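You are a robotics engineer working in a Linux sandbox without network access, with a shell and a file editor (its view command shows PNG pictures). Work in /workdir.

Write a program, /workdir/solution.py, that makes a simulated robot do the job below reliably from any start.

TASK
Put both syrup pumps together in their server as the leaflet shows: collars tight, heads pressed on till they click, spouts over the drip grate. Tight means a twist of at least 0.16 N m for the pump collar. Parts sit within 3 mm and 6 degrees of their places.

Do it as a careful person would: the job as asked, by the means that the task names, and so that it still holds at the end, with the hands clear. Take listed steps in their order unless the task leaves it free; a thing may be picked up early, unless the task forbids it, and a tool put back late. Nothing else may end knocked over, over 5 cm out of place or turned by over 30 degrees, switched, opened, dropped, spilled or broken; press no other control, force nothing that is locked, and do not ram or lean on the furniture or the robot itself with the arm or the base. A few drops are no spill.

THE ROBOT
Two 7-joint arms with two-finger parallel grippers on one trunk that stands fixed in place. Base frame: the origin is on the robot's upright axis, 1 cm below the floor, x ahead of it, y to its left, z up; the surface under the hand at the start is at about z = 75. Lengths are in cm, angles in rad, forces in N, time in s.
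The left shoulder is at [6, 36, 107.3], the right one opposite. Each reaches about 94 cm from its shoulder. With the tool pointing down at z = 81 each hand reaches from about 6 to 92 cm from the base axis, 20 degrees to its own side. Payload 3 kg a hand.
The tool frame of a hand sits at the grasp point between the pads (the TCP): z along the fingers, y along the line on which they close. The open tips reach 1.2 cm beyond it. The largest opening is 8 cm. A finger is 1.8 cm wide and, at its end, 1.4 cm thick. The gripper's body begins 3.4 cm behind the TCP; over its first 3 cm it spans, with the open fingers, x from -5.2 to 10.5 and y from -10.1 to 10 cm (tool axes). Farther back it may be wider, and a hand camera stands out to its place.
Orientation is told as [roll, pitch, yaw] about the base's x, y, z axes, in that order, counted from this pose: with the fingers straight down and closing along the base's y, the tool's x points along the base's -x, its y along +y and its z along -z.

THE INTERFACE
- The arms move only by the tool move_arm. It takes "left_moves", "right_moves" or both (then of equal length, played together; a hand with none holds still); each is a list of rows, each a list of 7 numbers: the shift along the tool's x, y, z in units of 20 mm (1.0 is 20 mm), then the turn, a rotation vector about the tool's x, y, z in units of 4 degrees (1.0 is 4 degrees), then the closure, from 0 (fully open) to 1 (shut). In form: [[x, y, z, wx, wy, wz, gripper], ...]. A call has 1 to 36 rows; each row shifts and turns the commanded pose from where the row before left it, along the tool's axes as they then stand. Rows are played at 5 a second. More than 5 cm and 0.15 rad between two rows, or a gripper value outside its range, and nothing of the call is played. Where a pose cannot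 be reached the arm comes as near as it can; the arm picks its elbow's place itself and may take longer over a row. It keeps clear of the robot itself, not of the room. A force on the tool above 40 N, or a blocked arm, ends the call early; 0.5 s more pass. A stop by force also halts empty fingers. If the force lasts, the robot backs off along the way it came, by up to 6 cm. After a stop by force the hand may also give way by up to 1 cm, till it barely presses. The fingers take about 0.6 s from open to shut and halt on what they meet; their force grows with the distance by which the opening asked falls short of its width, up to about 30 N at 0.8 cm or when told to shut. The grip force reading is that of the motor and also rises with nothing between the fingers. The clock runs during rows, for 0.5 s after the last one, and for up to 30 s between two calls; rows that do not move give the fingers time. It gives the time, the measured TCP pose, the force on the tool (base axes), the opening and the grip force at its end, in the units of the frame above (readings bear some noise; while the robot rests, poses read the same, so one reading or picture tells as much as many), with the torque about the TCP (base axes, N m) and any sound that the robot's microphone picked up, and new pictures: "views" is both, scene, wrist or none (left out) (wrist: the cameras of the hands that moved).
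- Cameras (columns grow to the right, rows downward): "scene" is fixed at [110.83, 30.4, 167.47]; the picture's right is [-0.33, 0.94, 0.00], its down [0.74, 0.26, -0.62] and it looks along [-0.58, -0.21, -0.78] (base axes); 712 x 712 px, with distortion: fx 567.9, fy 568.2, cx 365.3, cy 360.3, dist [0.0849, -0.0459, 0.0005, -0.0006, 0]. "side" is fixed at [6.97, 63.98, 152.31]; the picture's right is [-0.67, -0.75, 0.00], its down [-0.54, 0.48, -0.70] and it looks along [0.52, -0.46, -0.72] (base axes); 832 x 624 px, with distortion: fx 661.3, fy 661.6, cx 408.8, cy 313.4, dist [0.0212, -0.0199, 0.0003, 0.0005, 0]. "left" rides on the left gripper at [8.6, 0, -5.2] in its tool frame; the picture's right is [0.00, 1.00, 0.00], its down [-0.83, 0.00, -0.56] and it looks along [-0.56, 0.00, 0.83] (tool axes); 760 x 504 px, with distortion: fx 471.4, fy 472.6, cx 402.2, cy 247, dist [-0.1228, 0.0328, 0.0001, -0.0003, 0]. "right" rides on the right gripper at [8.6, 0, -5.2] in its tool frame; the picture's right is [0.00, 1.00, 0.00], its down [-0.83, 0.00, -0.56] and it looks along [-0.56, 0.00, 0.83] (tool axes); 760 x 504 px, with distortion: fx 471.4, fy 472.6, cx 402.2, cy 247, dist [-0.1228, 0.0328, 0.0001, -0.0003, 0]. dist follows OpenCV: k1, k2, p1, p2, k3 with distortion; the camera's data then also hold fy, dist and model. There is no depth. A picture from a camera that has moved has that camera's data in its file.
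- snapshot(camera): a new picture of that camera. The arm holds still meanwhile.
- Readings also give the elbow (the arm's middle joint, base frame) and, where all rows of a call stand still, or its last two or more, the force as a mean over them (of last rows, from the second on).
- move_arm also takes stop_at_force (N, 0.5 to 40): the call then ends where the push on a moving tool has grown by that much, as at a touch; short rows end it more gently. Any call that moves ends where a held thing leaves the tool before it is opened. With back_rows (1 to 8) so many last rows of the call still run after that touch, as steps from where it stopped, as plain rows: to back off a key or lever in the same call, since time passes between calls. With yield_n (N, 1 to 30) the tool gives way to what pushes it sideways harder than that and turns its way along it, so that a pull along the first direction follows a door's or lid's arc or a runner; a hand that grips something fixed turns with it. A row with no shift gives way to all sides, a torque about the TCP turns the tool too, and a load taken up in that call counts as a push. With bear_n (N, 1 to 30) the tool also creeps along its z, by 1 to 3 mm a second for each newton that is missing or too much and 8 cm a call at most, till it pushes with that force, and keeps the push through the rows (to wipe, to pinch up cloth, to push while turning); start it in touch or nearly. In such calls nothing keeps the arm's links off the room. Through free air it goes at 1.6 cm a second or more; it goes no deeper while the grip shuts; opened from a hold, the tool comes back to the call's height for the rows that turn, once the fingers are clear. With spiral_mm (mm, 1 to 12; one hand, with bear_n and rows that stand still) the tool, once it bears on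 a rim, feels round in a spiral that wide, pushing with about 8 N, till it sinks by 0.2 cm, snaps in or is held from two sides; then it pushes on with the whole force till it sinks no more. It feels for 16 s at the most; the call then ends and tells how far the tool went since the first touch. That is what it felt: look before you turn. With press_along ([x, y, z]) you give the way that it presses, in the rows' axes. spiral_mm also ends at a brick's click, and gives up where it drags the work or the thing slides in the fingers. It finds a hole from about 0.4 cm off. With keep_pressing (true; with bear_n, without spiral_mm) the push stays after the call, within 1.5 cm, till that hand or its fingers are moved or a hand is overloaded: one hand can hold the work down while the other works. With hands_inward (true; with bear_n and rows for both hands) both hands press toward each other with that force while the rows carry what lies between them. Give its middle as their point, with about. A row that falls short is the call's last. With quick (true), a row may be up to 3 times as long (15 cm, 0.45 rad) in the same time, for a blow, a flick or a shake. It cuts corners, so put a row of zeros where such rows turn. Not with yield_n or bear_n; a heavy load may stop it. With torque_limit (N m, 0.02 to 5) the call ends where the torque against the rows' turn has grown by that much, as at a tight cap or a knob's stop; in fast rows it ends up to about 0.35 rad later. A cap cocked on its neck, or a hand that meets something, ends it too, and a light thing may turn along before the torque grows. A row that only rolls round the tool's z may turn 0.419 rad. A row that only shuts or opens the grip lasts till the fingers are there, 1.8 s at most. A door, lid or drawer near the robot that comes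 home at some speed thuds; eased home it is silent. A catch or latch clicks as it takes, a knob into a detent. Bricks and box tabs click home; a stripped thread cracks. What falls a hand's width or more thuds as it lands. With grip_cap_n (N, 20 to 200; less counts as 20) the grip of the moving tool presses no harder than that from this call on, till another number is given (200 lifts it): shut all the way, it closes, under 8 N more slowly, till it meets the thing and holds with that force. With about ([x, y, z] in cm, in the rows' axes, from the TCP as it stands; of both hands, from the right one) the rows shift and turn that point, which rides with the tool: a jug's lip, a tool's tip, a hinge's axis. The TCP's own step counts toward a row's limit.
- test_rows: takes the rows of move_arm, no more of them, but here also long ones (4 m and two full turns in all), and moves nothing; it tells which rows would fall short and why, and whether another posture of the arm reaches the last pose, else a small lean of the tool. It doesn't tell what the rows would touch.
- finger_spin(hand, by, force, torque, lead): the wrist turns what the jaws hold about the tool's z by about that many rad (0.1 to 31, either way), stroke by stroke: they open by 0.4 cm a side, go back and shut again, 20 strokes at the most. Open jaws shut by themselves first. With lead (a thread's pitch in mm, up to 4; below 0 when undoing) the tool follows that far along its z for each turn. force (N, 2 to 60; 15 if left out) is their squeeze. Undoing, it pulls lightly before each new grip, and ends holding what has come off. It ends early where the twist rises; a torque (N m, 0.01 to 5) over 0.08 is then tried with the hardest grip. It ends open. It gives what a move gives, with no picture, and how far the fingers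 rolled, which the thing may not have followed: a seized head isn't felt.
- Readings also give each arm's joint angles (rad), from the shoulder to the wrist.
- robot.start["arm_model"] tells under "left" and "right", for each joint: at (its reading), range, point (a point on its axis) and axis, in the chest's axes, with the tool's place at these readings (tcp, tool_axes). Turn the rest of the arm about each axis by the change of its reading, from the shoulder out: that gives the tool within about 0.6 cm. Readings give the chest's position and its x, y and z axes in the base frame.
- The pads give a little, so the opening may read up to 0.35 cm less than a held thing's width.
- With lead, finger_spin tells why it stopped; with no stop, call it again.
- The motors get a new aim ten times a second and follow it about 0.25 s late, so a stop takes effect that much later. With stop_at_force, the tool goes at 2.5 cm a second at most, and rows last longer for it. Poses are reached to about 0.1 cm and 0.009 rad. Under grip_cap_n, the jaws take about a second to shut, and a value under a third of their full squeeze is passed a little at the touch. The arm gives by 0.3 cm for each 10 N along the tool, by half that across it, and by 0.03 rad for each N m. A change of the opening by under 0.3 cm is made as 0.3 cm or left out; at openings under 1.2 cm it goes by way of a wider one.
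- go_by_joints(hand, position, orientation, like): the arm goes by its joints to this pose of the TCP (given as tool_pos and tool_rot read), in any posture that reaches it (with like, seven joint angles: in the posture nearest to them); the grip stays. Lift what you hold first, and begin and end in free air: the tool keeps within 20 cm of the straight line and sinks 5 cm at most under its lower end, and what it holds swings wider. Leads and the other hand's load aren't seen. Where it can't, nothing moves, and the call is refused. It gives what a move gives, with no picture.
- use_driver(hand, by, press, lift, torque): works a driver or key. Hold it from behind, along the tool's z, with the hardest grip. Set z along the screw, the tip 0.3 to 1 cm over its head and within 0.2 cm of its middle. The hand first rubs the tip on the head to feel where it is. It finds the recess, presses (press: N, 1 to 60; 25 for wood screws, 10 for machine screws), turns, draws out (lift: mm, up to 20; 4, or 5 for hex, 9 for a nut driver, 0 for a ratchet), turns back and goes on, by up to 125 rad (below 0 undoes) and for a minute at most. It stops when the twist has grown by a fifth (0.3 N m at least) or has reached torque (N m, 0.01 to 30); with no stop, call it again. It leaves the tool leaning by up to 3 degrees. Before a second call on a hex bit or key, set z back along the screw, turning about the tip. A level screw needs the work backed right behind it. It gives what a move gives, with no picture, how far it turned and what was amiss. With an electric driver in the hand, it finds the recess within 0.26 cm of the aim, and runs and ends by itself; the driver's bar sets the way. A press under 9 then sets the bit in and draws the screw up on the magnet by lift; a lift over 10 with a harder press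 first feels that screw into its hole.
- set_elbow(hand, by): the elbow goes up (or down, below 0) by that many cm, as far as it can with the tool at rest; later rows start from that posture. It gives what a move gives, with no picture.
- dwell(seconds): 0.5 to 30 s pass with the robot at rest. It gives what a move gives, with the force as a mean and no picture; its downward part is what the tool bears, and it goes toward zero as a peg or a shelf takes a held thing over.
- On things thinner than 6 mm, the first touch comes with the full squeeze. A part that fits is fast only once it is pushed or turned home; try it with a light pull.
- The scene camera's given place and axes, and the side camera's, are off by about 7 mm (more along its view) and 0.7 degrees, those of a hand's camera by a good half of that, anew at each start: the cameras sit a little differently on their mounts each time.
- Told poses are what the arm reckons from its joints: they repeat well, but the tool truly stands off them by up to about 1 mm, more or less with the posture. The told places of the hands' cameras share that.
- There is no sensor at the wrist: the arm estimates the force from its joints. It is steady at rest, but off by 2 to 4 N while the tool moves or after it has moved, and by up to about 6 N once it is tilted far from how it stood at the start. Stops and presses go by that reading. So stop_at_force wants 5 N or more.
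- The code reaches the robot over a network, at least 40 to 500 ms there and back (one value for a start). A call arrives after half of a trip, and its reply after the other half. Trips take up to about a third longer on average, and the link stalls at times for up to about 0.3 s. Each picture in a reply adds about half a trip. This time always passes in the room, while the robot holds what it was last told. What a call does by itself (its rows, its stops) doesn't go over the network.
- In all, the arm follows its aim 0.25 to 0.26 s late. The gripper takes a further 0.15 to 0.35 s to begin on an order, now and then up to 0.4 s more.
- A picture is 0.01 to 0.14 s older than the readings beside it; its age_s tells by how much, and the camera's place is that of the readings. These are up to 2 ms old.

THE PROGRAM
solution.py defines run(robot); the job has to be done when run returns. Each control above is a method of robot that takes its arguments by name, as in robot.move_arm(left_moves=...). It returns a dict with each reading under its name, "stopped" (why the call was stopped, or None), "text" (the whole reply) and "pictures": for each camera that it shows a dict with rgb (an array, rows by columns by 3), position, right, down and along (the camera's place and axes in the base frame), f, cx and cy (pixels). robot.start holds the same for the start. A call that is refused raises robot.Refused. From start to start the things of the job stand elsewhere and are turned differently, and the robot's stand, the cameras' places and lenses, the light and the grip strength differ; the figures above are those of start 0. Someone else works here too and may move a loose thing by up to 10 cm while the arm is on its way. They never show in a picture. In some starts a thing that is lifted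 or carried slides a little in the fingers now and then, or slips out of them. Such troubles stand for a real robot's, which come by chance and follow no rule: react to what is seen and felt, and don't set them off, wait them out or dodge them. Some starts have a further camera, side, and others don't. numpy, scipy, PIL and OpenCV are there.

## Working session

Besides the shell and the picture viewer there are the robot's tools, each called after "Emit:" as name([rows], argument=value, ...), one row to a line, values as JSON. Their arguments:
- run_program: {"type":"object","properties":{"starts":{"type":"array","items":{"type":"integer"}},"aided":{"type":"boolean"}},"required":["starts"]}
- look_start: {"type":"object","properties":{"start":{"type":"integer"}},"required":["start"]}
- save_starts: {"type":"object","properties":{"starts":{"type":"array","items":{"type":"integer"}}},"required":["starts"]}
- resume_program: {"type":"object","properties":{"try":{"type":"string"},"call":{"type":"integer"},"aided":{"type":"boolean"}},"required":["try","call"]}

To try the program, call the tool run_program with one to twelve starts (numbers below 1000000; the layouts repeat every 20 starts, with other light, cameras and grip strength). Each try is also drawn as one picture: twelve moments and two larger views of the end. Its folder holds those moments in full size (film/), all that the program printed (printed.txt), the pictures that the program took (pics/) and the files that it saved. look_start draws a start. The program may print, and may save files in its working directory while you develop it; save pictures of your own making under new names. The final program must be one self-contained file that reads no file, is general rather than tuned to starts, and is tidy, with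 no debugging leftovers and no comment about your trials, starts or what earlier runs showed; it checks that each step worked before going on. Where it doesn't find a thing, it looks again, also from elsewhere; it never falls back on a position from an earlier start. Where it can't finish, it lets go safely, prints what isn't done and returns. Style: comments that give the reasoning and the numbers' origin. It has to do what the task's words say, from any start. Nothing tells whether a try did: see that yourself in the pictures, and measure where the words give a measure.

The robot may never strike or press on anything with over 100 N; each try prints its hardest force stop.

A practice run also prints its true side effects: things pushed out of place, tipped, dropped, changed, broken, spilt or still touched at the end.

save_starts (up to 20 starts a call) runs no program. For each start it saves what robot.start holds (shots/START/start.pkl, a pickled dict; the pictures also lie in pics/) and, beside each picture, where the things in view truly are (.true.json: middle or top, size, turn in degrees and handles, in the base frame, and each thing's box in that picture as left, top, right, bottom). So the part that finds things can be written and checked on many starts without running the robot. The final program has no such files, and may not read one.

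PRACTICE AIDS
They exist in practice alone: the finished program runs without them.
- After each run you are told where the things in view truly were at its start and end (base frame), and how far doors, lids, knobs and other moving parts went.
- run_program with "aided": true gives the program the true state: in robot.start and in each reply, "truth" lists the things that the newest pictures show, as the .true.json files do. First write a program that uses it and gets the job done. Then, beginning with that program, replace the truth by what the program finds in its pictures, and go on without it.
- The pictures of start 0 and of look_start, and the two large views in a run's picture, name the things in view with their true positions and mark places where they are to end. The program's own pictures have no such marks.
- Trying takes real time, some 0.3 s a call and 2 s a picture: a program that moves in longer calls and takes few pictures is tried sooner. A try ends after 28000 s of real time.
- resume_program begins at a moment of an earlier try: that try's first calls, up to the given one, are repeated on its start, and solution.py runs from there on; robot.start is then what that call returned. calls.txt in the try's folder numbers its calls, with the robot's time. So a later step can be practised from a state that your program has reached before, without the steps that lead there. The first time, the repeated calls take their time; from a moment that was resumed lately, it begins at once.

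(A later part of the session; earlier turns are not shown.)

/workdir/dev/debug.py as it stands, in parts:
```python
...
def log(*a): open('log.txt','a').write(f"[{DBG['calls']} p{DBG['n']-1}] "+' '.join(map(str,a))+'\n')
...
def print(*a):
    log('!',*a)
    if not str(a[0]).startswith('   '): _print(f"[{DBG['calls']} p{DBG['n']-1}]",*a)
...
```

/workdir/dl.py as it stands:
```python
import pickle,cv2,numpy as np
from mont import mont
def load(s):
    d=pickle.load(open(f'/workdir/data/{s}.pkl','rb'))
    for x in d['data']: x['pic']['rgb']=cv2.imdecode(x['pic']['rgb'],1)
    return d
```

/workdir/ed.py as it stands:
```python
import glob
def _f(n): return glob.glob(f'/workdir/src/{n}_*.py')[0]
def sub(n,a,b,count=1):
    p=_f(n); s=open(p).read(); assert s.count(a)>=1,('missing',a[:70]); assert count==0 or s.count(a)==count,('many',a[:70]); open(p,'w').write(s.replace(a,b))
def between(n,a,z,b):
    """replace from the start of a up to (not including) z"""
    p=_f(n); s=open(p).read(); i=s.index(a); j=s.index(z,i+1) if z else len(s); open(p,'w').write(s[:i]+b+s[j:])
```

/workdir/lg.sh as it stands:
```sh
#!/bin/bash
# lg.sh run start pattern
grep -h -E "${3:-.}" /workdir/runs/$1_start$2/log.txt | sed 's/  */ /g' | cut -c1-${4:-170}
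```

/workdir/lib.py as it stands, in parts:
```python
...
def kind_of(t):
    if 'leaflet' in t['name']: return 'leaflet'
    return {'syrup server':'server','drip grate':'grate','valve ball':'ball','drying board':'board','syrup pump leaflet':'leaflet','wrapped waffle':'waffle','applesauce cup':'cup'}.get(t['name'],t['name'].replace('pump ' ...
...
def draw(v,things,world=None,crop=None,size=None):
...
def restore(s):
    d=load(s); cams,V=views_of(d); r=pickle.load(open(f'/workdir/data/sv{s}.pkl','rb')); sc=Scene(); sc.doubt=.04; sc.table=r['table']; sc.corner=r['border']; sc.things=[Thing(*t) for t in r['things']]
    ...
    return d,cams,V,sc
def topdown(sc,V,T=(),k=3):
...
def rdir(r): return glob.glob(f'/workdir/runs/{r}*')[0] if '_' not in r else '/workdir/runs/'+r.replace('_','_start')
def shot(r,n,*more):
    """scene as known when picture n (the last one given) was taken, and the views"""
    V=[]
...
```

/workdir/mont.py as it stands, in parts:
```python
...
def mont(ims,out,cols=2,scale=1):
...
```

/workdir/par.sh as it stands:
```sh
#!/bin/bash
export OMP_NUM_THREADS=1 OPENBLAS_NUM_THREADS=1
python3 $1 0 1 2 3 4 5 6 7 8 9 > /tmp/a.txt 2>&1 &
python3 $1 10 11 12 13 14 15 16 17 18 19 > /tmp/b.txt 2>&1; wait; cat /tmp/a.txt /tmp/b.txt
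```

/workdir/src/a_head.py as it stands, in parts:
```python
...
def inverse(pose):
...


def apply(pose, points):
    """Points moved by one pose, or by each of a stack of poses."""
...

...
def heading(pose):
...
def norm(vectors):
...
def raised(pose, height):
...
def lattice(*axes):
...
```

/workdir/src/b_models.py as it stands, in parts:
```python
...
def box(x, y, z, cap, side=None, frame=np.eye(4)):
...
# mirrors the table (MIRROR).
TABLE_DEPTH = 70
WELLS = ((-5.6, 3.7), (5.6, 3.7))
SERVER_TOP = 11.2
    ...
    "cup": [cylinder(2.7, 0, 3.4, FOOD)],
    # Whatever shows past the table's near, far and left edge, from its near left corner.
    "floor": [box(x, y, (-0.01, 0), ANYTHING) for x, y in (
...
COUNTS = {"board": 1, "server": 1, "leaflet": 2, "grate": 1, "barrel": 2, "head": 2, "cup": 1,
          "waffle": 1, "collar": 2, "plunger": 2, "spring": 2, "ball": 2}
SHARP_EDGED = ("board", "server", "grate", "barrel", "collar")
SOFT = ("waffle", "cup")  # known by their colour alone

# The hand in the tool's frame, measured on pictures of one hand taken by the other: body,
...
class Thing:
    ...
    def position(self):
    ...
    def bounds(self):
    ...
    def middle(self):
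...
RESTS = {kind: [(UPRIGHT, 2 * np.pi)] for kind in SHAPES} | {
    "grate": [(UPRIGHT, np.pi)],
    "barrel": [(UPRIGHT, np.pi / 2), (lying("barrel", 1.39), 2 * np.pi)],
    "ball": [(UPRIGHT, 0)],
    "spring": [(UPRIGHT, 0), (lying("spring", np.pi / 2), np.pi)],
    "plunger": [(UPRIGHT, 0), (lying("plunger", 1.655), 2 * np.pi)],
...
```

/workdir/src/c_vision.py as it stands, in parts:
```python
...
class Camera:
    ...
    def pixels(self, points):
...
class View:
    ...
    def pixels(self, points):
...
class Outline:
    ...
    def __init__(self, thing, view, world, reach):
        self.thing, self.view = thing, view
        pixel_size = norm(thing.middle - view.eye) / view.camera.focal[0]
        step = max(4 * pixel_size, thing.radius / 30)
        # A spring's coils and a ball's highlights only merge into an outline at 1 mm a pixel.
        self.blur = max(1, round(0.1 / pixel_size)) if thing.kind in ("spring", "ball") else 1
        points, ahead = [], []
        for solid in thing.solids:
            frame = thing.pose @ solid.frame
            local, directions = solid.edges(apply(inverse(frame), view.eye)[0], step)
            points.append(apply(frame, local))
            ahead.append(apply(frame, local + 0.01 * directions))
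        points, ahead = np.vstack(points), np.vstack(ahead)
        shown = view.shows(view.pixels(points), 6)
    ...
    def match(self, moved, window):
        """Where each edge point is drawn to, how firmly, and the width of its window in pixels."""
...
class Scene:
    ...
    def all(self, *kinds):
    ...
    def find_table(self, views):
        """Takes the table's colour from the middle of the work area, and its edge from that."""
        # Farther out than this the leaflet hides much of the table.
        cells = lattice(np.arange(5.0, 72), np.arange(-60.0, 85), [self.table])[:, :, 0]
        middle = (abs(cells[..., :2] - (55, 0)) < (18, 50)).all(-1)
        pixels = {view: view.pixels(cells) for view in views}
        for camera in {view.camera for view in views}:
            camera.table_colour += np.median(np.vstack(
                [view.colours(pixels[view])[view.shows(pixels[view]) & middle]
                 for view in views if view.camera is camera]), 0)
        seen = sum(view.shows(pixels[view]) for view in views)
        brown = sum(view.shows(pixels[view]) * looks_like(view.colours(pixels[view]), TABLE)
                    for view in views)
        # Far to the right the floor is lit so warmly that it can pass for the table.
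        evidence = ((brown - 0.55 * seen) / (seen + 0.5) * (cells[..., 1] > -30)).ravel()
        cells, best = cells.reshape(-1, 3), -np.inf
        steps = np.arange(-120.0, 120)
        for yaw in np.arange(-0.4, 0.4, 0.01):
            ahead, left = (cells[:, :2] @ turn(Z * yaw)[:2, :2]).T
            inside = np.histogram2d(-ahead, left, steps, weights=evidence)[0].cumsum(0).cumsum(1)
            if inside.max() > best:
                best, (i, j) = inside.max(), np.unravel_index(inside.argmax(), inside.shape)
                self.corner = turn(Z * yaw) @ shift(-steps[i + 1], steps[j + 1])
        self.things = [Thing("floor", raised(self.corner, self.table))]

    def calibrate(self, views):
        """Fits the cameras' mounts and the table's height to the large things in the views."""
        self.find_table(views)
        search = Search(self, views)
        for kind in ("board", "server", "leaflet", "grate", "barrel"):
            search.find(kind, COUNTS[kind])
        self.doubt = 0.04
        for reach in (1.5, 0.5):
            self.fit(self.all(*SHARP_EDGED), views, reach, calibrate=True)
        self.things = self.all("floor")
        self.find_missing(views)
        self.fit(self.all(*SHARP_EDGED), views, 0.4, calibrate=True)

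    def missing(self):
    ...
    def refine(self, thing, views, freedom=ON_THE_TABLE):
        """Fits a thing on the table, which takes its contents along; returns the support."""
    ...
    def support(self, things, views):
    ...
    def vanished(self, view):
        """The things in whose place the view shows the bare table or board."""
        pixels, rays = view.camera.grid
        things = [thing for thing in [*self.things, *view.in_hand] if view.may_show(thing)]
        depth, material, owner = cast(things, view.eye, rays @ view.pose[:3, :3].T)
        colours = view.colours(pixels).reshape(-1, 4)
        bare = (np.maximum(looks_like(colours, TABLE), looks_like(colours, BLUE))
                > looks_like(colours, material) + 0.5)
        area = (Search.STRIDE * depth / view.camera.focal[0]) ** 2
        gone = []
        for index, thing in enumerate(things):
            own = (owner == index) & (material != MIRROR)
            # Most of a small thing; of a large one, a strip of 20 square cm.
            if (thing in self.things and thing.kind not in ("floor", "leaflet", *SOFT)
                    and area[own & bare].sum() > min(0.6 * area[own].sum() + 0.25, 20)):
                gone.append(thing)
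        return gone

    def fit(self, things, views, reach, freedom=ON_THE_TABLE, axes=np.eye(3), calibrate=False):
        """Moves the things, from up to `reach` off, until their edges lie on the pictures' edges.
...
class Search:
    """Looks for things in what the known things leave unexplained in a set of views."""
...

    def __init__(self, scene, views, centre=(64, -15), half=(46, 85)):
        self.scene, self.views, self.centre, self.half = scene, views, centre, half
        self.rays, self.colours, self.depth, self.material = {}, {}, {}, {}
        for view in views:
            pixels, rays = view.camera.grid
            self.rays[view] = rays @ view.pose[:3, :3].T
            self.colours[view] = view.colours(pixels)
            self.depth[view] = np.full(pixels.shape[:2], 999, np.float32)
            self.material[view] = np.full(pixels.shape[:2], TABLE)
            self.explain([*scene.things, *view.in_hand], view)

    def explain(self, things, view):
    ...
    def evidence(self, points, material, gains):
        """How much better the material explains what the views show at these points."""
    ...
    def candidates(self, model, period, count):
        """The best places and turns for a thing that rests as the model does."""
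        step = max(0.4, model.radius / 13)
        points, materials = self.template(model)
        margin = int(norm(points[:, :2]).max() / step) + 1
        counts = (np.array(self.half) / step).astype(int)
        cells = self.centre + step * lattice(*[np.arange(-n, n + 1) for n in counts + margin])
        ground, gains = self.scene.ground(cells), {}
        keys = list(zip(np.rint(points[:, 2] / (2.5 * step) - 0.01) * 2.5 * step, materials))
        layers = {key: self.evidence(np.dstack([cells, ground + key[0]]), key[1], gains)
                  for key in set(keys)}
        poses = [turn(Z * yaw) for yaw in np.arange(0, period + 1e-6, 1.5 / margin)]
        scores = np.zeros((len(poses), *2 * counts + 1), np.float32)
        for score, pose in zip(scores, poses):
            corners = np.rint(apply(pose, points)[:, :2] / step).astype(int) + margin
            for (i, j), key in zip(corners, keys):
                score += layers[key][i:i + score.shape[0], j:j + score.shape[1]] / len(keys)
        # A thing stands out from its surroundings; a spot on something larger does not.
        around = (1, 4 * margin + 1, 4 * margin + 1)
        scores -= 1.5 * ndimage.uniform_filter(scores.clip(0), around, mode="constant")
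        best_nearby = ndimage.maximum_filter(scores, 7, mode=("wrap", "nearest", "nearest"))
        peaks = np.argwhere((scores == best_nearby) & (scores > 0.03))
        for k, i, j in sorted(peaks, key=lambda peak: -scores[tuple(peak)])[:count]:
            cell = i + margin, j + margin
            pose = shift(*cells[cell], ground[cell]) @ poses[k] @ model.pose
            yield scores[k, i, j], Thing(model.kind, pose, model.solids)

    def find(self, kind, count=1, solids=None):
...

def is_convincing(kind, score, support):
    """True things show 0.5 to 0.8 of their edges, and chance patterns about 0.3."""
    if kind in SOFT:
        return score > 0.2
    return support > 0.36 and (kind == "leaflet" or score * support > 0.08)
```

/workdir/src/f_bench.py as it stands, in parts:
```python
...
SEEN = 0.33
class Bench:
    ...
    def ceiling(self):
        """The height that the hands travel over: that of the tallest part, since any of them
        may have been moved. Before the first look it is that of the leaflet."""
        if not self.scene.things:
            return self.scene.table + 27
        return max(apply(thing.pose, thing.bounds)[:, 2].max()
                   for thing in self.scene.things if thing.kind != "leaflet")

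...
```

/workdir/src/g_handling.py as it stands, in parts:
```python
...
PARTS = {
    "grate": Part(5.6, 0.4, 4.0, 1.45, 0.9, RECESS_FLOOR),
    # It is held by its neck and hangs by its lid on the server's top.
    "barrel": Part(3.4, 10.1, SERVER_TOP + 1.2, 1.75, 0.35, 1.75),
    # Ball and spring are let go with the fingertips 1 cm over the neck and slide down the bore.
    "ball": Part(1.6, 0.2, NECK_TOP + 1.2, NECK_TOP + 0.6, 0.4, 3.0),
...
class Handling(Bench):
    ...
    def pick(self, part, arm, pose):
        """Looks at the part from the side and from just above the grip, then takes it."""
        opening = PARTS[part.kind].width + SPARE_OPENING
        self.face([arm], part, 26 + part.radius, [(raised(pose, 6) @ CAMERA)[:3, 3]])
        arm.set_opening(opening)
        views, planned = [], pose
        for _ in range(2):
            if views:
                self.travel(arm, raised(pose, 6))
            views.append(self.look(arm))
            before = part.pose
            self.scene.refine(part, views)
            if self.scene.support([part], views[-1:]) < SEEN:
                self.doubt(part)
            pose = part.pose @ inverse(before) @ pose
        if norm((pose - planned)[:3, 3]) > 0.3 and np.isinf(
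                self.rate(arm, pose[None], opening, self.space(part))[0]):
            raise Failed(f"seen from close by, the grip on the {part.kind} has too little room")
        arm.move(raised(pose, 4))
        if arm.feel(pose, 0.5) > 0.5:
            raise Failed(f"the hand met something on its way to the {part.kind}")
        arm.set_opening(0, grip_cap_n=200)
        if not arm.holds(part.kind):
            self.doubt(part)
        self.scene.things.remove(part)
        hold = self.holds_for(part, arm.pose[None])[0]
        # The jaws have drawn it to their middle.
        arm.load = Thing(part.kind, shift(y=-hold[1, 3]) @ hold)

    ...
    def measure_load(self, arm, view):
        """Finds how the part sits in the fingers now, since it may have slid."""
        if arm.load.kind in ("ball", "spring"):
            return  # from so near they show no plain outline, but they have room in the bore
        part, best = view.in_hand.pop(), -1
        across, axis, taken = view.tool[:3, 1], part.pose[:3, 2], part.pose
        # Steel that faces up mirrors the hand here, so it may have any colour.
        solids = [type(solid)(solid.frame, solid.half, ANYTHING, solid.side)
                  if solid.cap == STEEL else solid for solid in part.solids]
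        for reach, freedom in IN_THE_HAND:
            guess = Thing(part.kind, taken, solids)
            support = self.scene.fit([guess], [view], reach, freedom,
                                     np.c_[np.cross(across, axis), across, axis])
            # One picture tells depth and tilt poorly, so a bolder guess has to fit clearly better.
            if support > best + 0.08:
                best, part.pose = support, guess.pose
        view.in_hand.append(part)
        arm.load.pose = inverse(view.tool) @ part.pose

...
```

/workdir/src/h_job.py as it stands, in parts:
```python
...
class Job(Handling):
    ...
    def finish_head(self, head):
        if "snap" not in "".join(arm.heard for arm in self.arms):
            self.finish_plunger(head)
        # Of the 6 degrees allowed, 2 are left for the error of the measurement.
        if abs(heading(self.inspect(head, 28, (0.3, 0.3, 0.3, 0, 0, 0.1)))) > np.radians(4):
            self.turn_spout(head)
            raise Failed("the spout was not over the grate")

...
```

```bash
cd /workdir && cat >> lib.py <<'EOF'
def first(r):
    """scene after the survey of a run, with the survey's views"""
    sc,V=shot(r,*range(2,16),16); V=V[:-1]; st=pickle.load(open(sorted(glob.glob(rdir(r)+'/state*.pkl'),key=lambda f:(len(f),f))[0],'rb')); sc.things=[Thing(*t) for t in st['things']]
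    for v in V: v.camera.error,v.camera.table_colour=st['cams'][v.x['hand']=='right'][:2]
    return sc,V
EOF
python3 -c "
from lib import *
ims=[]
for r in ('025_9','025_0','025_11','025_5'):
    sc,V=first(r); ims.append(topdown(sc,V,k=4)); print([(t.position.round(),round(np.degrees(heading(t.pose)))) for t in sc.all('leaflet')])
sc,V=first('025_9'); ims+=[cv2.resize(draw(V[k],sc.all('leaflet'),sc.things),ims[0].shape[1::-1],interpolation=cv2.INTER_AREA) for k in (2,13)]
mont(ims,'v/a.png',2,1)"
```

```text
[(array([ 93., -16.,  74.]), -81)]
[(array([ 89., -11.,  75.]), -92)]
[(array([ 94., -16.,  75.]), -92)]
[(array([ 93., -24.,  74.]), -87), (array([ 97., -90.,  74.]), 96)]
```

View /workdir/v/a.png

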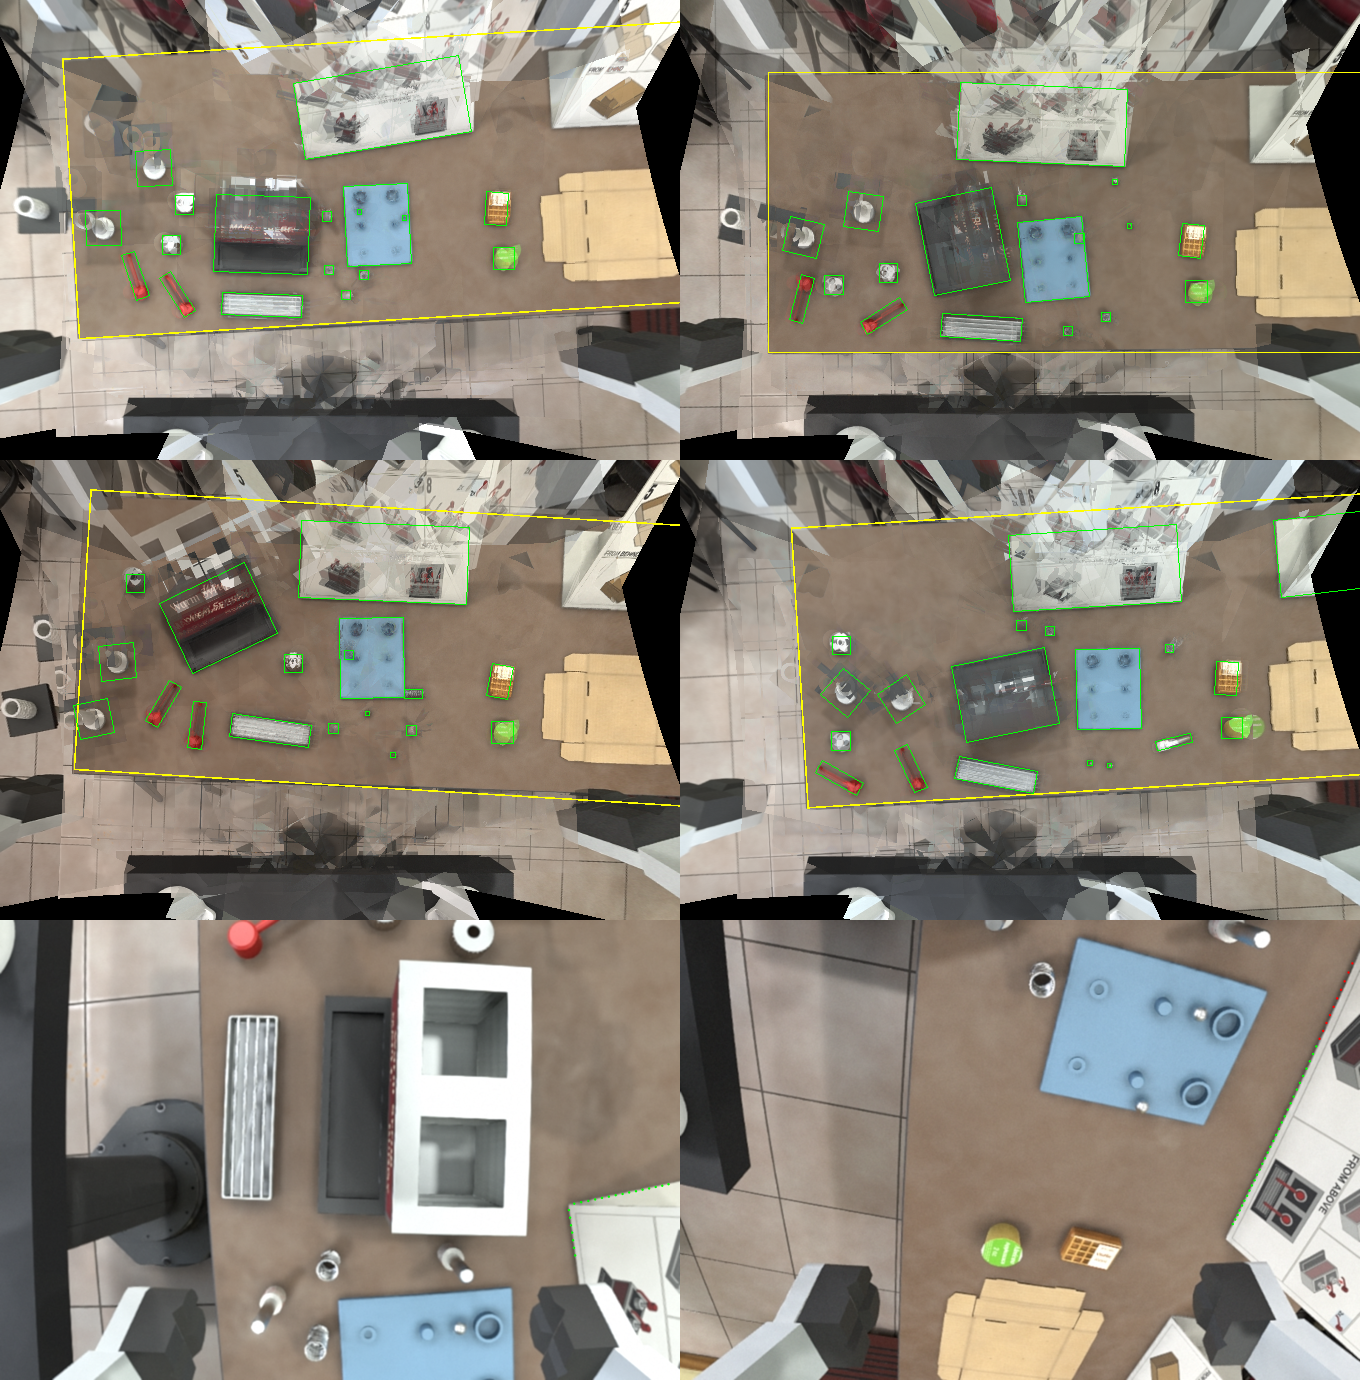

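```bash
cd /workdir && python3 - <<'EOF'
from ed import *
sub('c','''        scores -= 1.5 * ndimage.uniform_filter(scores.clip(0), around, mode="constant")
''','''        scores -= 1.5 * ndimage.uniform_filter(scores.clip(0), around, mode="constant")
        # Nor is it likely to be in or beside a wide patch that nothing explains.
        strange = self.evidence(np.dstack([cells, ground]), ANYTHING, gains)
        for spread in (ndimage.uniform_filter, ndimage.maximum_filter):
            strange = spread(strange, 4 * margin + int(6 / step))
        self.strange=strange[margin:-margin, margin:-margin]
        scores *= np.interp(strange[margin:-margin, margin:-margin], (0.3, 0.5), (1, 0.3))
''')
sub('c','''            yield scores[k, i, j], Thing(model.kind, pose, model.solids)''','''            self.last=self.strange[i,j]
            yield scores[k, i, j], Thing(model.kind, pose, model.solids)''')
EOF
cat > t15.py <<'EOF'
# scores of true and false candidates
from lib import *
import sys
def cands(sc,V,T,kinds,*area):
    keep=sc.all('leaflet')[:1]; sc.things=[t for t in sc.things if t.kind not in kinds or t.fitted]; S=Search(sc,V,*area); out=[]
    for kind in kinds:
        good=[]
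        for rest,period in RESTS[kind]:
            for score,th in S.candidates(Thing(kind,rest),period,COUNTS[kind]+3):
                u=sc.fit([th],V,.5+th.radius/12+.08); c=[t for t in T if kind_of(t)==kind]; t=min(c,key=lambda t:norm(th.middle[:2]-t['centre'][:2])) if c else None
                d=norm(th.middle[:2]-t['centre'][:2]) if c else 99; ok=d<(3 if kind in SOFT else 1) and (kind=='ball' or th.lies==(45<t['tilt']<135)) and all(norm(th.middle-g.middle)>2 for g in good)
                if kind=='leaflet': ok=norm(th.pose-keep[0].pose).max()<1
                near=min((norm(th.middle[:2]-t['centre'][:2]),kind_of(t)) for t in T)
                out.append((kind,th.lies,'T' if ok else 'dup' if d<1+th.radius else 'F',round(float(score),2),round(u,2),round(float(S.last),2),th.middle[:2].round(),near[1] if near[0]<8 else ''))
                if ok: good.append(th)
        sc.things+=good
        for v in V: S.explain(good,v)
    return out
def truthV(V): return list({(t['name'],*np.round(t['centre'])):t for v in V for t in v.x['truth']}.values())
R=[]
for s in map(int,sys.argv[1:]):
    if glob.glob(f'runs/025_start{s}'): sc,V=first(f'025_{s}'); tag='r'
    else: d,cams,V,sc=restore(s); tag='d'
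    R+=[(f'{tag}{s}',*c) for c in cands(sc,V,truthV(V),list(COUNTS))]
    for ns,xy in {2:[((67,68,69),(37,-16)),((84,85,86),(37,-16)),((103,104,105),(37,-16))],9:[((46,47,48),(65,-21))]}.get(s,[]):
        sc,V=shot(f'025_{s}',*ns); R+=[(f'k{s}',*c) for c in cands(sc,V,truthV(V),('spring','ball'),xy,(16,16))]
pickle.dump(R,open(f'/tmp/c{sys.argv[1]}.pkl','wb'))
EOF
cat > t16.py <<'EOF'
import pickle,numpy as np
R=sum((pickle.load(open(f'/tmp/c{k}.pkl','rb')) for k in(0,10)),[])
for kind in dict.fromkeys(x[1] for x in R):
    f=lambda x:f'{x[0]}{"L"*int(x[2])}:{x[4]}/{x[5]}/{x[6]}'
    r=sorted([x for x in R if x[1]==kind and x[3]=='T'],key=lambda x:x[4]*x[5]); print(kind,len(r),'strange',max(x[6] for x in r),'minsup',min(x[5] for x in r),*map(f,r[:5]))
    r=sorted([x for x in R if x[1]==kind and x[3]=='F'],key=lambda x:-x[4]*x[5]); print('    F',*[f(x)+f'@{x[7][0]:.0f},{x[7][1]:.0f}{x[8][:3]}' for x in r[:5]])
EOF
time ./par.sh t15.py | tail;  python3 t16.py | cut -c1-250
```

```text
board 20 strange 0.65 minsup 0.39 r1:0.21/0.41/0.58 d12:0.24/0.39/0.53 d16:0.25/0.39/0.65 d3:0.25/0.4/0.55 d15:0.25/0.4/0.58
    F
server 20 strange 0.43 minsup 0.59 d19:0.31/0.61/0.43 d17:0.33/0.62/0.42 d16:0.32/0.64/0.43 d4:0.36/0.61/0.41 r2:0.35/0.63/0.38
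    F r9:0.27/0.27/0.38@95,-25 r0:0.27/0.26/0.38@89,-20 r5:0.28/0.24/0.34@92,-15 d13:0.23/0.24/0.39@79,-7 d3:0.23/0.23/0.41@90,-41lea
leaflet 20 strange 0.27 minsup 0.42 r8:0.39/0.42/0.18 d4:0.38/0.49/0.2 d14:0.38/0.52/0.22 d12:0.4/0.52/0.19 r11:0.33/0.67/0.22
    F r9:0.35/0.41/0.27@93,-16 r1:0.14/0.6/0.19@79,-82 d19:0.1/0.76/0.2@83,-82 d13:0.12/0.63/0.18@80,-85 r6:0.18/0.4/0.17@78,-80
grate 20 strange 0.18 minsup 0.58 r8:0.67/0.59/0.17 d17:0.64/0.64/0.17 r0:0.69/0.6/0.14 r5:0.69/0.6/0.16 d15:0.71/0.6/0.15
    F d17:0.36/0.41/0.13@76,-77 r7:0.63/0.22/0.19@81,-71 d15:0.6/0.21/0.19@79,-72 d15:0.36/0.35/0.19@73,-78 r10:0.64/0.18/0.24@78,-67
barrel 40 strange 0.3 minsup 0.67 r11:0.26/0.79/0.2 r9:0.47/0.8/0.24 r6:0.54/0.77/0.23 r6:0.52/0.82/0.23 r1:0.54/0.79/0.27
    F d12L:0.34/0.15/0.26@90,-65 r0L:0.41/0.11/0.22@85,-64 d12L:0.43/0.1/0.26@81,-62 d13L:0.43/0.1/0.23@75,-66 d4L:0.42/0.1/0.3@84,-60
head 40 strange 0.08 minsup 0.57 d3:0.58/0.67/0.05 r2:0.63/0.65/0.05 r10:0.64/0.64/0.04 d16:0.69/0.6/0.06 d16:0.68/0.61/0.06
    F d19:0.51/0.25/0.06@31,36 r8:0.41/0.31/0.04@46,15col d18:0.31/0.4/0.05@67,14bar r1:0.31/0.36/0.05@26,36 r6:0.3/0.37/0.04@48,59
cup 20 strange 0.41 minsup 0.29 d3:0.38/0.38/0.41 d18:0.35/0.42/0.31 r1:0.52/0.3/0.36 r5:0.44/0.37/0.39 r7:0.54/0.31/0.35
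    F d4:0.42/0.19/0.32@59,-42waf d17:0.51/0.15/0.28@48,-59waf d16:0.41/0.18/0.33@50,-59waf r0:0.38/0.19/0.35@59,-48waf r7:0.38/0.19/0.35@53,-54waf
waffle 20 strange 0.32 minsup 0.16 r2:0.3/0.16/0.29 d18:0.33/0.17/0.24 r10:0.4/0.16/0.26 r8:0.35/0.21/0.24 d3:0.42/0.18/0.28
    F r7:0.3/0.08/0.22@87,-73 r5:0.2/0.1/0.19@90,-72 d13:0.25/0.07/0.3@83,-67 d13:0.24/0.07/0.3@84,-68 r0:0.23/0.07/0.32@82,-66
collar 40 strange 0.18 minsup 0.56 r6:0.48/0.56/0.07 r2:0.53/0.58/0.08 r2:0.57/0.61/0.07 r8:0.48/0.82/0.05 r6:0.55/0.72/0.07
    F d16:0.33/0.27/0.1@70,-74 d3:0.25/0.24/0.11@83,-76 d3:0.33/0.16/0.12@97,-78 r5:0.24/0.21/0.36@88,-72 d17:0.23/0.21/0.2@68,-75
plunger 40 strange 0.24 minsup 0.45 r5:0.21/0.57/0.12 d19:0.28/0.47/0.12 r8:0.25/0.64/0.17 r6:0.28/0.58/0.06 d14:0.33/0.57/0.11
    F d16L:0.47/0.56/0.12@73,-76 d15L:0.5/0.36/0.24@71,-73 d17L:0.44/0.4/0.1@76,-77 d3L:0.51/0.34/0.06@95,-79 r9:0.42/0.36/0.22@53,-2spr
spring 44 strange 0.25 minsup 0.29 k2L:0.23/0.29/0.04 k2L:0.33/0.33/0.04 k2L:0.35/0.37/0.05 r2L:0.43/0.37/0.08 r7L:0.5/0.36/0.07
    F r5L:0.26/0.44/0.31@86,-72 d3L:0.24/0.34/0.11@99,-79 r10L:0.23/0.31/0.05@92,2 d16L:0.28/0.24/0.09@70,-75 r9L:0.11/0.61/0.06@104,-39
ball 41 strange 0.11 minsup 0.36 d15:0.21/0.61/0.04 d12:0.26/0.55/0.04 d18:0.23/0.66/0.02 d4:0.26/0.6/0.06 d17:0.34/0.53/0.04
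    F r8:0.23/0.5/0.15@86,-76 d3:0.31/0.37/0.24@100,-78 r5:0.21/0.52/0.04@76,40col d3:0.23/0.43/0.15@82,-77 r8:0.35/0.26/0.15@85,-50
real	8m3.684s
user	12m35.214s
sys	0m9.366s
```

```bash
cd /workdir && python3 - <<'EOF'
from ed import *
between('c','        # Nor is it likely','        best_nearby','')
sub('c','            self.last=self.strange[i,j]\n','')
EOF
cat > t17.py <<'EOF'
from lib import *
for s in range(20):
    r=pickle.load(open(f'/workdir/data/sv{s}.pkl','rb')); B=inverse(r['border']); T=[Thing(*t) for t in r['things']]
    f=lambda ks:np.vstack([apply(B@t.pose,lattice(*t.bounds.T).reshape(-1,3)) for t in ks])
    P=f([t for t in T if t.kind in(*PARTS,'board','server')]); S=f([t for t in T if t.kind in SOFT])
    print(s,r['border'][:2,3].round(),round(heading(r['border']),2),'parts',P.min(0)[:2].round(),P.max(0)[:2].round(),'soft',S[:,1].min().round(),'leaf',[(int(f([t])[:,0].min()),int(f([t])[:,1].max())) for t in T if t.kind=='leaflet'])
EOF
python3 t17.py
```

```text
0 [32. 58.] 0.0 parts [  3. -91.] [43. -4.] soft -110.0 leaf [(46, -47)]
1 [25. 61.] -0.01 parts [  2. -95.] [47. -7.] soft -110.0 leaf [(43, -52), (45, -121)]
2 [21. 61.] 0.0 parts [  2. -89.] [53.  1.] soft -110.0 leaf [(44, -55), (46, -120)]
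3 [41. 45.] -0.05 parts [ -1. -95.] [50. -3.] soft -111.0 leaf [(42, -60)]
4 [34. 65.] -0.01 parts [  2. -88.] [ 50. -10.] soft -111.0 leaf [(48, -43), (46, -121)]
5 [33. 48.] 0.06 parts [ -0. -97.] [43. -3.] soft -110.0 leaf [(45, -54), (45, -120)]
6 [24. 63.] -0.01 parts [ -0. -90.] [50. -5.] soft -110.0 leaf [(46, -41), (46, -121)]
7 [31. 53.] -0.04 parts [  3. -92.] [48. -7.] soft -110.0 leaf [(48, -55), (47, -120)]
8 [28. 38.] 0.1 parts [ -2. -83.] [46. -2.] soft -111.0 leaf [(43, -49)]
9 [35. 60.] 0.06 parts [  2. -84.] [46. -3.] soft -110.0 leaf [(41, -57), (45, -120)]
10 [21. 54.] 0.04 parts [  1. -84.] [43. -3.] soft -110.0 leaf [(44, -46), (43, -121)]
11 [43. 62.] -0.06 parts [  7. -86.] [54.  1.] soft -109.0 leaf [(46, -53), (47, -118)]
12 [29. 61.] 0.0 parts [  3. -92.] [52. -2.] soft -110.0 leaf [(49, -51), (46, -120)]
13 [20. 57.] 0.03 parts [  2. -86.] [52. -5.] soft -112.0 leaf [(46, -52), (45, -122)]
14 [29. 54.] 0.08 parts [  2. -90.] [50. -1.] soft -110.0 leaf [(43, -47)]
15 [35. 55.] -0.09 parts [  1. -91.] [43. -2.] soft -110.0 leaf [(44, -51), (47, -120)]
16 [34. 49.] -0.09 parts [  2. -94.] [55. -6.] soft -111.0 leaf [(42, -45)]
17 [31. 48.] -0.08 parts [  3. -85.] [44. -2.] soft -110.0 leaf [(45, -44), (49, -120)]
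18 [29. 44.] -0.05 parts [ -1. -86.] [54. -3.] soft -110.0 leaf [(43, -57)]
19 [23. 58.] 0.04 parts [  3. -88.] [45. -3.] soft -110.0 leaf [(46, -50), (45, -120)]
```

```bash
cd /workdir && python3 - <<'EOF'
from ed import *
sub('b','TABLE_DEPTH = 70\n','TABLE_DEPTH, WORK_WIDTH = 70, 115\n')
between('b','    # Whatever shows past','SHARP_EDGED','''    # From the table's near left corner: whatever shows past the edges of the work place, and a
    # block as high as a leaflet round what stands at the back of the next one.
    "floor": [box(x, y, (-0.01, 0), ANYTHING) for x, y in (
        ((-150, 0), (-250, 0)), ((TABLE_DEPTH, 250), (-250, 0)), ((-150, 250), (0, 150)),
        ((0, TABLE_DEPTH), (-250, -WORK_WIDTH)))],
    "neighbour": [box((40, TABLE_DEPTH), (-WORK_WIDTH - 40, -WORK_WIDTH), (0, 27), ANYTHING)],
}
SURROUNDINGS = ("floor", "neighbour")
# How many there are of each, in the order of the search: large and plain things first.
COUNTS = {"board": 1, "server": 1, "leaflet": 1, "grate": 1, "barrel": 2, "head": 2, "cup": 1,
          "waffle": 1, "collar": 2, "plunger": 2, "spring": 2, "ball": 2}
''')
sub('b','''SOFT = ("waffle", "cup")  # known by their colour alone
''','''FAINT = ("spring", "ball")  # bright wire and a mirror show little of their outlines
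SOFT = ("waffle", "cup")  # known by their colour alone
''')
sub('c','if thing.kind in ("spring", "ball") else 1','if thing.kind in FAINT else 1')
sub('c','self.things = [Thing("floor", raised(self.corner, self.table))]','self.things = [Thing(kind, raised(self.corner, self.table)) for kind in SURROUNDINGS]')
sub('c','self.things = self.all("floor")','self.things = self.all(*SURROUNDINGS)')
sub('c','("floor", "leaflet", *SOFT)','("leaflet", *SURROUNDINGS, *SOFT)')
sub('c','centre=(64, -15), half=(46, 85)','centre=(64, -5), half=(46, 75)')
between('c','def is_convincing',None,'''def is_convincing(kind, score, support):
    """True things show 0.5 to 0.8 of their edges, faint ones from 0.3, and chance patterns about
    0.3, but with a low score."""
    if kind in SOFT:
        return score > 0.2
    return support > (0.27 if kind in FAINT else 0.36) and score * support > 0.08


''')
sub('f','''                   for thing in self.scene.things if thing.kind != "leaflet")''','''                   for thing in self.scene.all("server", *PARTS))''')
sub('f','''        if not self.scene.things:
            return self.scene.table + 27''','''        if "leaflet" in self.scene.missing() or not self.scene.all("server"):
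            return self.scene.table + 27''')
sub('f','''Before the first look it is that of the leaflet."""''','''Until the large things are found it is that of the leaflet."""''')
sub('g','''        if arm.load.kind in ("ball", "spring"):
            return  # from so near they show no plain outline, but they have room in the bore''','''        if arm.load.kind in FAINT:
            return  # from so near they show no outline at all, but they have room in the bore''')
sub('g','''views[-1:]) < SEEN:''','''views[-1:]) < SEEN / (2.5 if part.kind in FAINT else 1):''')
EOF
grep -n '"floor"\|"leaflet"' src/*.py | cut -c1-140; ./lg.sh 025 8 '^\[(35[0-9]|36[0-9]|4[6-9][0-9]|5[0-5][0-9]|6[7-9][0-9]|70[0-9]|71[0-9]) ' 200 | grep -v grip24 | head -70
```

```text
src/b_models.py:144:    "leaflet": [box((-21, 21), (0, 30.5), (-0.03, 0), PAPER,
src/b_models.py:152:    "floor": [box(x, y, (-0.01, 0), ANYTHING) for x, y in (
src/b_models.py:157:SURROUNDINGS = ("floor", "neighbour")
src/b_models.py:159:COUNTS = {"board": 1, "server": 1, "leaflet": 1, "grate": 1, "barrel": 2, "head": 2, "cup": 1,
src/c_vision.py:270:        for kind in ("board", "server", "leaflet", "grate", "barrel"):
src/c_vision.py:322:            if (thing in self.things and thing.kind not in ("leaflet", *SURROUNDINGS, *SOFT)
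src/f_bench.py:36:        things = self.scene.without(*ignored, *self.scene.all("floor"))
src/f_bench.py:43:        if "leaflet" in self.scene.missing() or not self.scene.all("server"):
src/g_handling.py:152:                           for thing in self.scene.things if thing.kind != "floor"])
[360 p70] . r stop7 z 1.57 off [ 0.07 0. -0.03] F [0.8 1. 1.9] gap 5.88 
[361 p70] . r grip200 z 1.6 off [0.03 0.03 0. ] F [1. 0.6 0.4] gap 4.48 
[361 p70] picked collar [-0.07 -0.06 0.02] a0.0 t0/0 33.9
[362 p70] . r z 11.45 off [ 0.01 -0.03 -12.15] F [-0.3 1.3 -1. ] gap 0.0 EXC 
[362 p70] ! collar: the collar is no longer between the fingers
[471 p80] ! strokes 16 -0.1 [ 0.12 0.1 -0.04 0. -0.01 -0.01 0.01 -0.01 -0.03 0.56 0.34]
[481 p82] server [0.03 0.03 0.01] a-0.5 t0/0 [ 0.05 -0.02 0. ] a0.4 t0/0 0.73
[481 p82] inspect collar [-0. 0. 0.01] [0. 0. 1.57] [-0.05 -0.01 0.09] a0.0 t0/0 [11.62 13.82]
[481 p82] ===== collar (5.6, 3.7) 926.2
[481 p82] pick collar right [30.79 28.81 73.08] lean 0.0 
[493 p84] ! collar: the collar is not seen where it was
[495 p84] . r J z 23.59 off [ 5.6 9.68 -1.61] F [-1.5 1. -0.9] gap 5.8 the robot refused (it found no way there; nothing moved) 
[496 p84] . r z 25.03 off [ 1.78 3.18 -0.17] F [-2.2 0.9 0.3] gap 5.8 the arm fell short [ 0.79 0.34 0.47 1.91 -0.18 0.94 0.61]
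[496 p84] ! collar: the arm fell short
[505 p87] pick collar right [38.55 28.81 73.08] lean 0.0 
[515 p89] . r stop7 z 1.62 off [ 0. -0.01 0.02] F [ 0.6 -0.3 0.5] gap 5.8 
[516 p89] . r grip200 z 1.62 off [ 0. -0.02 0.02] F [0.8 0.5 2.2] gap 4.52 
[516 p89] picked collar [ 0.01 -0.06 0.02] a0.0 t0/0 34.1
[517 p89] . r z 12.09 off [ 0.04 -0.08 -11.51] F [-0.1 0.8 -1.2] gap 0.56 EXC 
[517 p89] ! collar: the collar is no longer between the fingers
[528 p92] pick collar right [37.88 31.03 73.08] lean 0.0 
[532 p93] ! collar: the server is not seen where it was
[542 p96] pick collar right [37.88 31.03 73.08] lean 0.0 
[552 p98] . r stop7 z 1.6 off [ 0.03 -0.03 0. ] F [-1. 1.8 -1. ] gap 5.92 
[553 p98] . r grip200 z 1.61 off [ 0.03 -0.04 0.01] F [-1.2 1.5 -0.8] gap 4.56 
[553 p98] picked collar [-0.02 -0.07 0.02] a0.0 t0/0 33.7
[558 p99] server [-0. 0.01 0.02] a-0.5 t0/0 [ 0.03 -0.03 0.03] a-0.1 t0/0 0.85
[558 p99] load collar None [-0. -0.05 0.06] a0.0 t0/0 -> [ 0.01 -0.05 -0.02] a0.0 t0/0
[672 p107] . r stop7 z 1.82 off [ 0.04 -0. 0.02] F [-1. -0.3 0.7] gap 4.64 
[673 p107] . r grip200 z 1.81 off [ 0.04 -0. 0.01] F [-1.5 0.8 0. ] gap 3.36 
[673 p107] picked head [-0.04 -0.07 0.02] a-0.6 t1/0 33.5
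[678 p108] server [-0.01 -0.03 0.02] a-0.4 t0/0 [ 0.03 -0.01 0.02] a0.5 t0/0 0.82
[678 p108] load head None [-0.01 0.02 0.01] a-0.1 t1/0 -> [-0.03 0.02 -0.11] a-0.0 t1/0
[681 p109] server [-0.03 -0.02 0.02] a-0.4 t0/0 [ 0.01 -0.01 0.02] a0.5 t0/0 0.79
[681 p109] load head None [-0.05 -0.01 -0.15] a-0.5 t1/0 -> [-0.01 -0.01 -0.18] a-0.5 t1/0
[683 p109] . r stop7 z 19.65 off [0.06 0.03 0.89] F [-1.2 0.6 1.2] gap 3.36 STOP 11/12 
[684 p109] . r stop7 z 19.65 off [0.06 0.02 0.89] F [-0.3 0.3 2.3] gap 3.36 STOP 4 /5 
[685 p109] . r bear29 z 19.04 off [ 0.12 0.12 -0.61] F [-5.8 -1.4 29. ] gap 3.36 snap 
[686 p109] . r bear4 z 19.06 off [ 0.07 0.07 -0.59] F [0.3 2.2 3.8] gap 3.36 
[694 p111] server [0.01 0.01 0.02] a-0.5 t0/0 [0.06 0.05 0.02] a0.2 t0/0 0.67
[694 p111] inspect head [-0.11 -0.24 -0.11] [0. 0. 0.1] [-0.04 0.04 -0.04] a0.1 t2/0 [16.82 20.12]
[697 p111] . r stop7 z 18.78 off [ 0.03 0. -0. ] F [ 0.5 -0.4 -0.4] gap 4.64 
[698 p111] . r grip200 z 18.83 off [ 0.03 -0.01 0.05] F [ 0.3 -0.3 -1. ] gap 3.4 
[700 p111] ! head: the spout was not over the grate
[707 p113] server [ 0.01 -0.01 0.02] a-0.5 t0/0 [ 0.07 -0.01 0.02] a-0.5 t0/0 0.69
[707 p113] inspect head [ 0.02 0.02 -0.04] [ 0. 0. -0.] [-0.05 0.01 -0.06] a-0.6 t1/0 [17.02 20.02]
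[707 p113] ===== head (5.6, 3.7) 1391.2
[707 p113] pick head left [53.44 29. 73.08] lean 0.2 
```

```bash
cd /workdir && python3 - <<'EOF'
from ed import *
between('c','def is_convincing',None,'''def is_convincing(kind, score, support):
    """True things score from 0.2 and show 0.3 to 0.8 of their edges; chance patterns reach either
    figure, but seldom both."""
    return score > 0.2 if kind in SOFT else support > 0.27 and score * support > 0.08


''')
sub('h','''        # Of the 6 degrees allowed, 2 are left for the error of the measurement.
''','''        # At 2.5 degrees the middle of the spout is 2 of the 3 mm allowed out of place.
''')
sub('h','np.radians(4)','np.radians(2.5)')
EOF
cat > t18.py <<'EOF'
from lib import *
import re,collections
D=collections.defaultdict(list)
for f in sorted(glob.glob('runs/025*/log.txt')):
    r=f.split('/')[1].replace('_start','_')
    for l in open(f):
        m=re.match(r'\[\d+ p(\d+)\] (picked|inspect) (\w+)',l)
        if m:
            n=int(m[1]); sc,V=shot(r,n-1,n)
            if m[2]=='picked':
                p=min(sc.all(m[3]),key=lambda t:norm(t.middle-V[1].tool[:3,3])); a=sc.support([p],V[:1]); sc.refine(p,V); D[m[3]].append((round(min(a,sc.support([p],V[1:])),2),r[4:]+':'+str(n)+'L'*int(p.lies)))
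            else:
                p=min([t for t in sc.all(m[3]) if t.fitted],key=lambda t:norm(V[1].pixels(t.middle)[0]-(400,250))); D['i'+m[3]].append((round(sc.fit([p],V,1.0,(.3,.3,.5,0,0,.05)),2),r[4:]+':'+str(n)))
        m=re.match(r'\[\d+ p(\d+)\] server .* ([\d.]+)$',l)
        if m: D['server'].append((float(m[2]),r[4:]+':'+m[1]))
for k,v in D.items(): v.sort(); print(k,len(v),v[len(v)//2][0],*[f'{a}@{b}' for a,b in v[:6]])
EOF
python3 t18.py; grep -h 'picked' runs/025*/log.txt | sed 's/  */ /g' | python3 -c "
import sys,re,numpy as np
for l in sys.stdin:
    v=np.array(re.findall(r'\[([-\d. ]+)\]',l)[0].split(),float)
    if abs(v[:2]).max()>.2: print(l.strip())"; grep -h -A1 strokes runs/025*/log.txt | grep strokes | sed 's/  */ /g' | cut -c1-200;  grep -h ' press \| bore ' runs/025*/log.txt | awk '/press/{p=p" "$5} /bore ball/{b=b" "$6} /bore spring/{s=s" "$6} END{print p; print b; print s}'
```

```text
grate 12 0.61 0.35@10:21 0.43@5:39 0.44@2:17 0.5@2:20 0.53@7:17 0.6@0:17
server 359 0.77 0.36@9:22 0.44@9:26 0.48@1:25 0.49@0:73 0.49@6:99 0.51@1:29
barrel 21 0.82 0.69@11:24 0.71@2:36 0.73@6:38 0.74@1:37 0.76@6:27 0.77@2:46
ibarrel 20 0.9 0.78@6:31 0.78@6:42 0.81@2:44 0.84@5:55 0.86@5:61 0.87@2:50
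ball 19 0.57 0.35@8:45 0.46@0:40 0.46@0:45 0.5@1:43 0.51@6:49 0.53@11:41
spring 19 0.7 0.38@0:60L 0.39@7:51L 0.52@11:54L 0.52@6:59 0.62@5:78 0.62@7:46
plunger 19 0.67 0.46@5:91L 0.48@5:88L 0.49@6:69 0.5@1:63 0.5@1:68 0.64@6:64
collar 18 0.71 0.41@6:83 0.59@1:82 0.6@0:75 0.61@5:105 0.62@6:74 0.65@1:73
icollar 32 0.66 0.54@6:90 0.57@10:94 0.58@7:73 0.59@10:85 0.6@1:80 0.6@1:89
head 16 0.65 0.35@1:97 0.46@11:93 0.46@5:114 0.52@10:96 0.61@6:98 0.64@5:120
ihead 17 0.62 0.46@6:102 0.53@10:100 0.58@5:118 0.58@8:113 0.59@1:101 0.6@8:111
[516 p82] picked collar [-0.28 -0.19 0.05] a0.0 t0/0 33.5
[505 p80] ! strokes 12 -0.08 [-0.02 0.02 0.05 0.03 -0.02 0.04 -0.02 0.09 0.13 0.03 0.05 -0.03 0.17 0.36 0.49]
[613 p89] ! strokes 16 -0.22 [-0.04 0. 0.02 0.05 0.06 0.06 -0.03 0.03 0. 0.16 0.36 0.36]
[495 p78] ! strokes 17 -0.31 [-0.06 0.02 0. 0.27 0.04 -0.16 0.01 -0.1 0.19 0.24 0.23 0.5 0.39]
[631 p87] ! strokes 15 -0.45 [ 0.01 0.07 0.11 0.12 0.02 0.1 0.12 -0.09 0. 0.14 0.13 0.14 0.25 0.31 0.26 0.03 0.49 0.36]
[511 p83] ! strokes 17 -0.48 [-0.02 -0.01 0.03 0.01 -0.01 -0.03 -0.04 0.01 0.19 0. 0.2 0.26 0.09 0.33 0.4 ]
[616 p92] ! strokes 18 -0.17 [ 0.02 -0.08 -0.04 0.11 -0.12 -0.04 0.09 0.03 0.42 0.21 0.35]
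[502 p74] ! strokes 8 0.01 [-0.04 0.08 -0.04 0.05 0.08 -0.08 -0.03 0.11 -0.12 0.03 0.04 -0.04 0.02 0.07 0.07 -0.02 0.04 0.01 0.03 0.04 0.29 0.54 0.57]
[690 p83] ! strokes 7 -0.28 [-0.06 0.04 0.03 -0.03 0.01 0.01 0.02 -0.01 0.12 -0.04 0.04 0.03 -0.02 0.09 0.04 0.04 0. 0. -0.05 0.12 0.03 0.01 0.16 0.26 0.29 0.21 0.19 0.32 0.53]
[557 p101] ! strokes 16 -0.15 [ 0.03 -0.03 0.03 0.05 -0.05 -0.03 0.03 -0.09 -0.01 0.17 0.43 0.63]
[681 p110] ! strokes 17 -0.54 [ 0.02 -0.04 -0.01 -0.03 0.08 -0.02 -0.1 -0.23 -0.11 0.12 0.62 0.27 0.15 0.03 0.54]
[482 p79] ! strokes 15 -0.12 [ 0.02 0.01 0.03 0.01 0.04 -0.01 -0.01 -0.03 0.1 -0.02 0.5 0.33]
[587 p88] ! strokes 17 0.0 [ 0.01 0.09 -0.01 0. 0.02 -0.05 -0.01 -0.09 0.32 0.32]
[444 p71] ! strokes 14 -0.26 [-0.08 -0.03 -0.03 -0.04 -0.03 -0.06 0.05 0.02 0.03 0.01 0.27 0.11 0.5 0.4 ]
[553 p80] ! strokes 16 -0.21 [ 0. -0.16 -0.09 -0.02 -0.01 0.16 0.19 -0.02 -0.05 0. 0.43 0.45]
[471 p80] ! strokes 16 -0.1 [ 0.12 0.1 -0.04 0. -0.01 -0.01 0.01 -0.01 -0.03 0.56 0.34]
[649 p103] ! strokes 15 -0.28 [ 0. -0.2 -0.08 0.04 0.13 -0.02 -0.04 0.07 -0.01 0.22 0.14 0.53 0.51]
 0.04 0.03 0.05 0.02 0.12 0.1 0.02 0.01 0.08 0.08 0.13 0.09 0.1 0.07 0.03 -0.13
 -0.11 -0.04 -0.07 0.0 -0.16 -0.16 -0.14 -0.24 -0.15 -0.32 -0.07 -0.13 -0.21 -0.18 -0.07 -0.05 -0.05 -0.11 -0.14
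 -0.26 -0.19 -0.21 -0.22 -0.24 -0.3 -0.27 -0.33 -0.19 -0.23 -0.22 -0.36 -0.27 -0.26 -0.3 -0.17 -0.17
```

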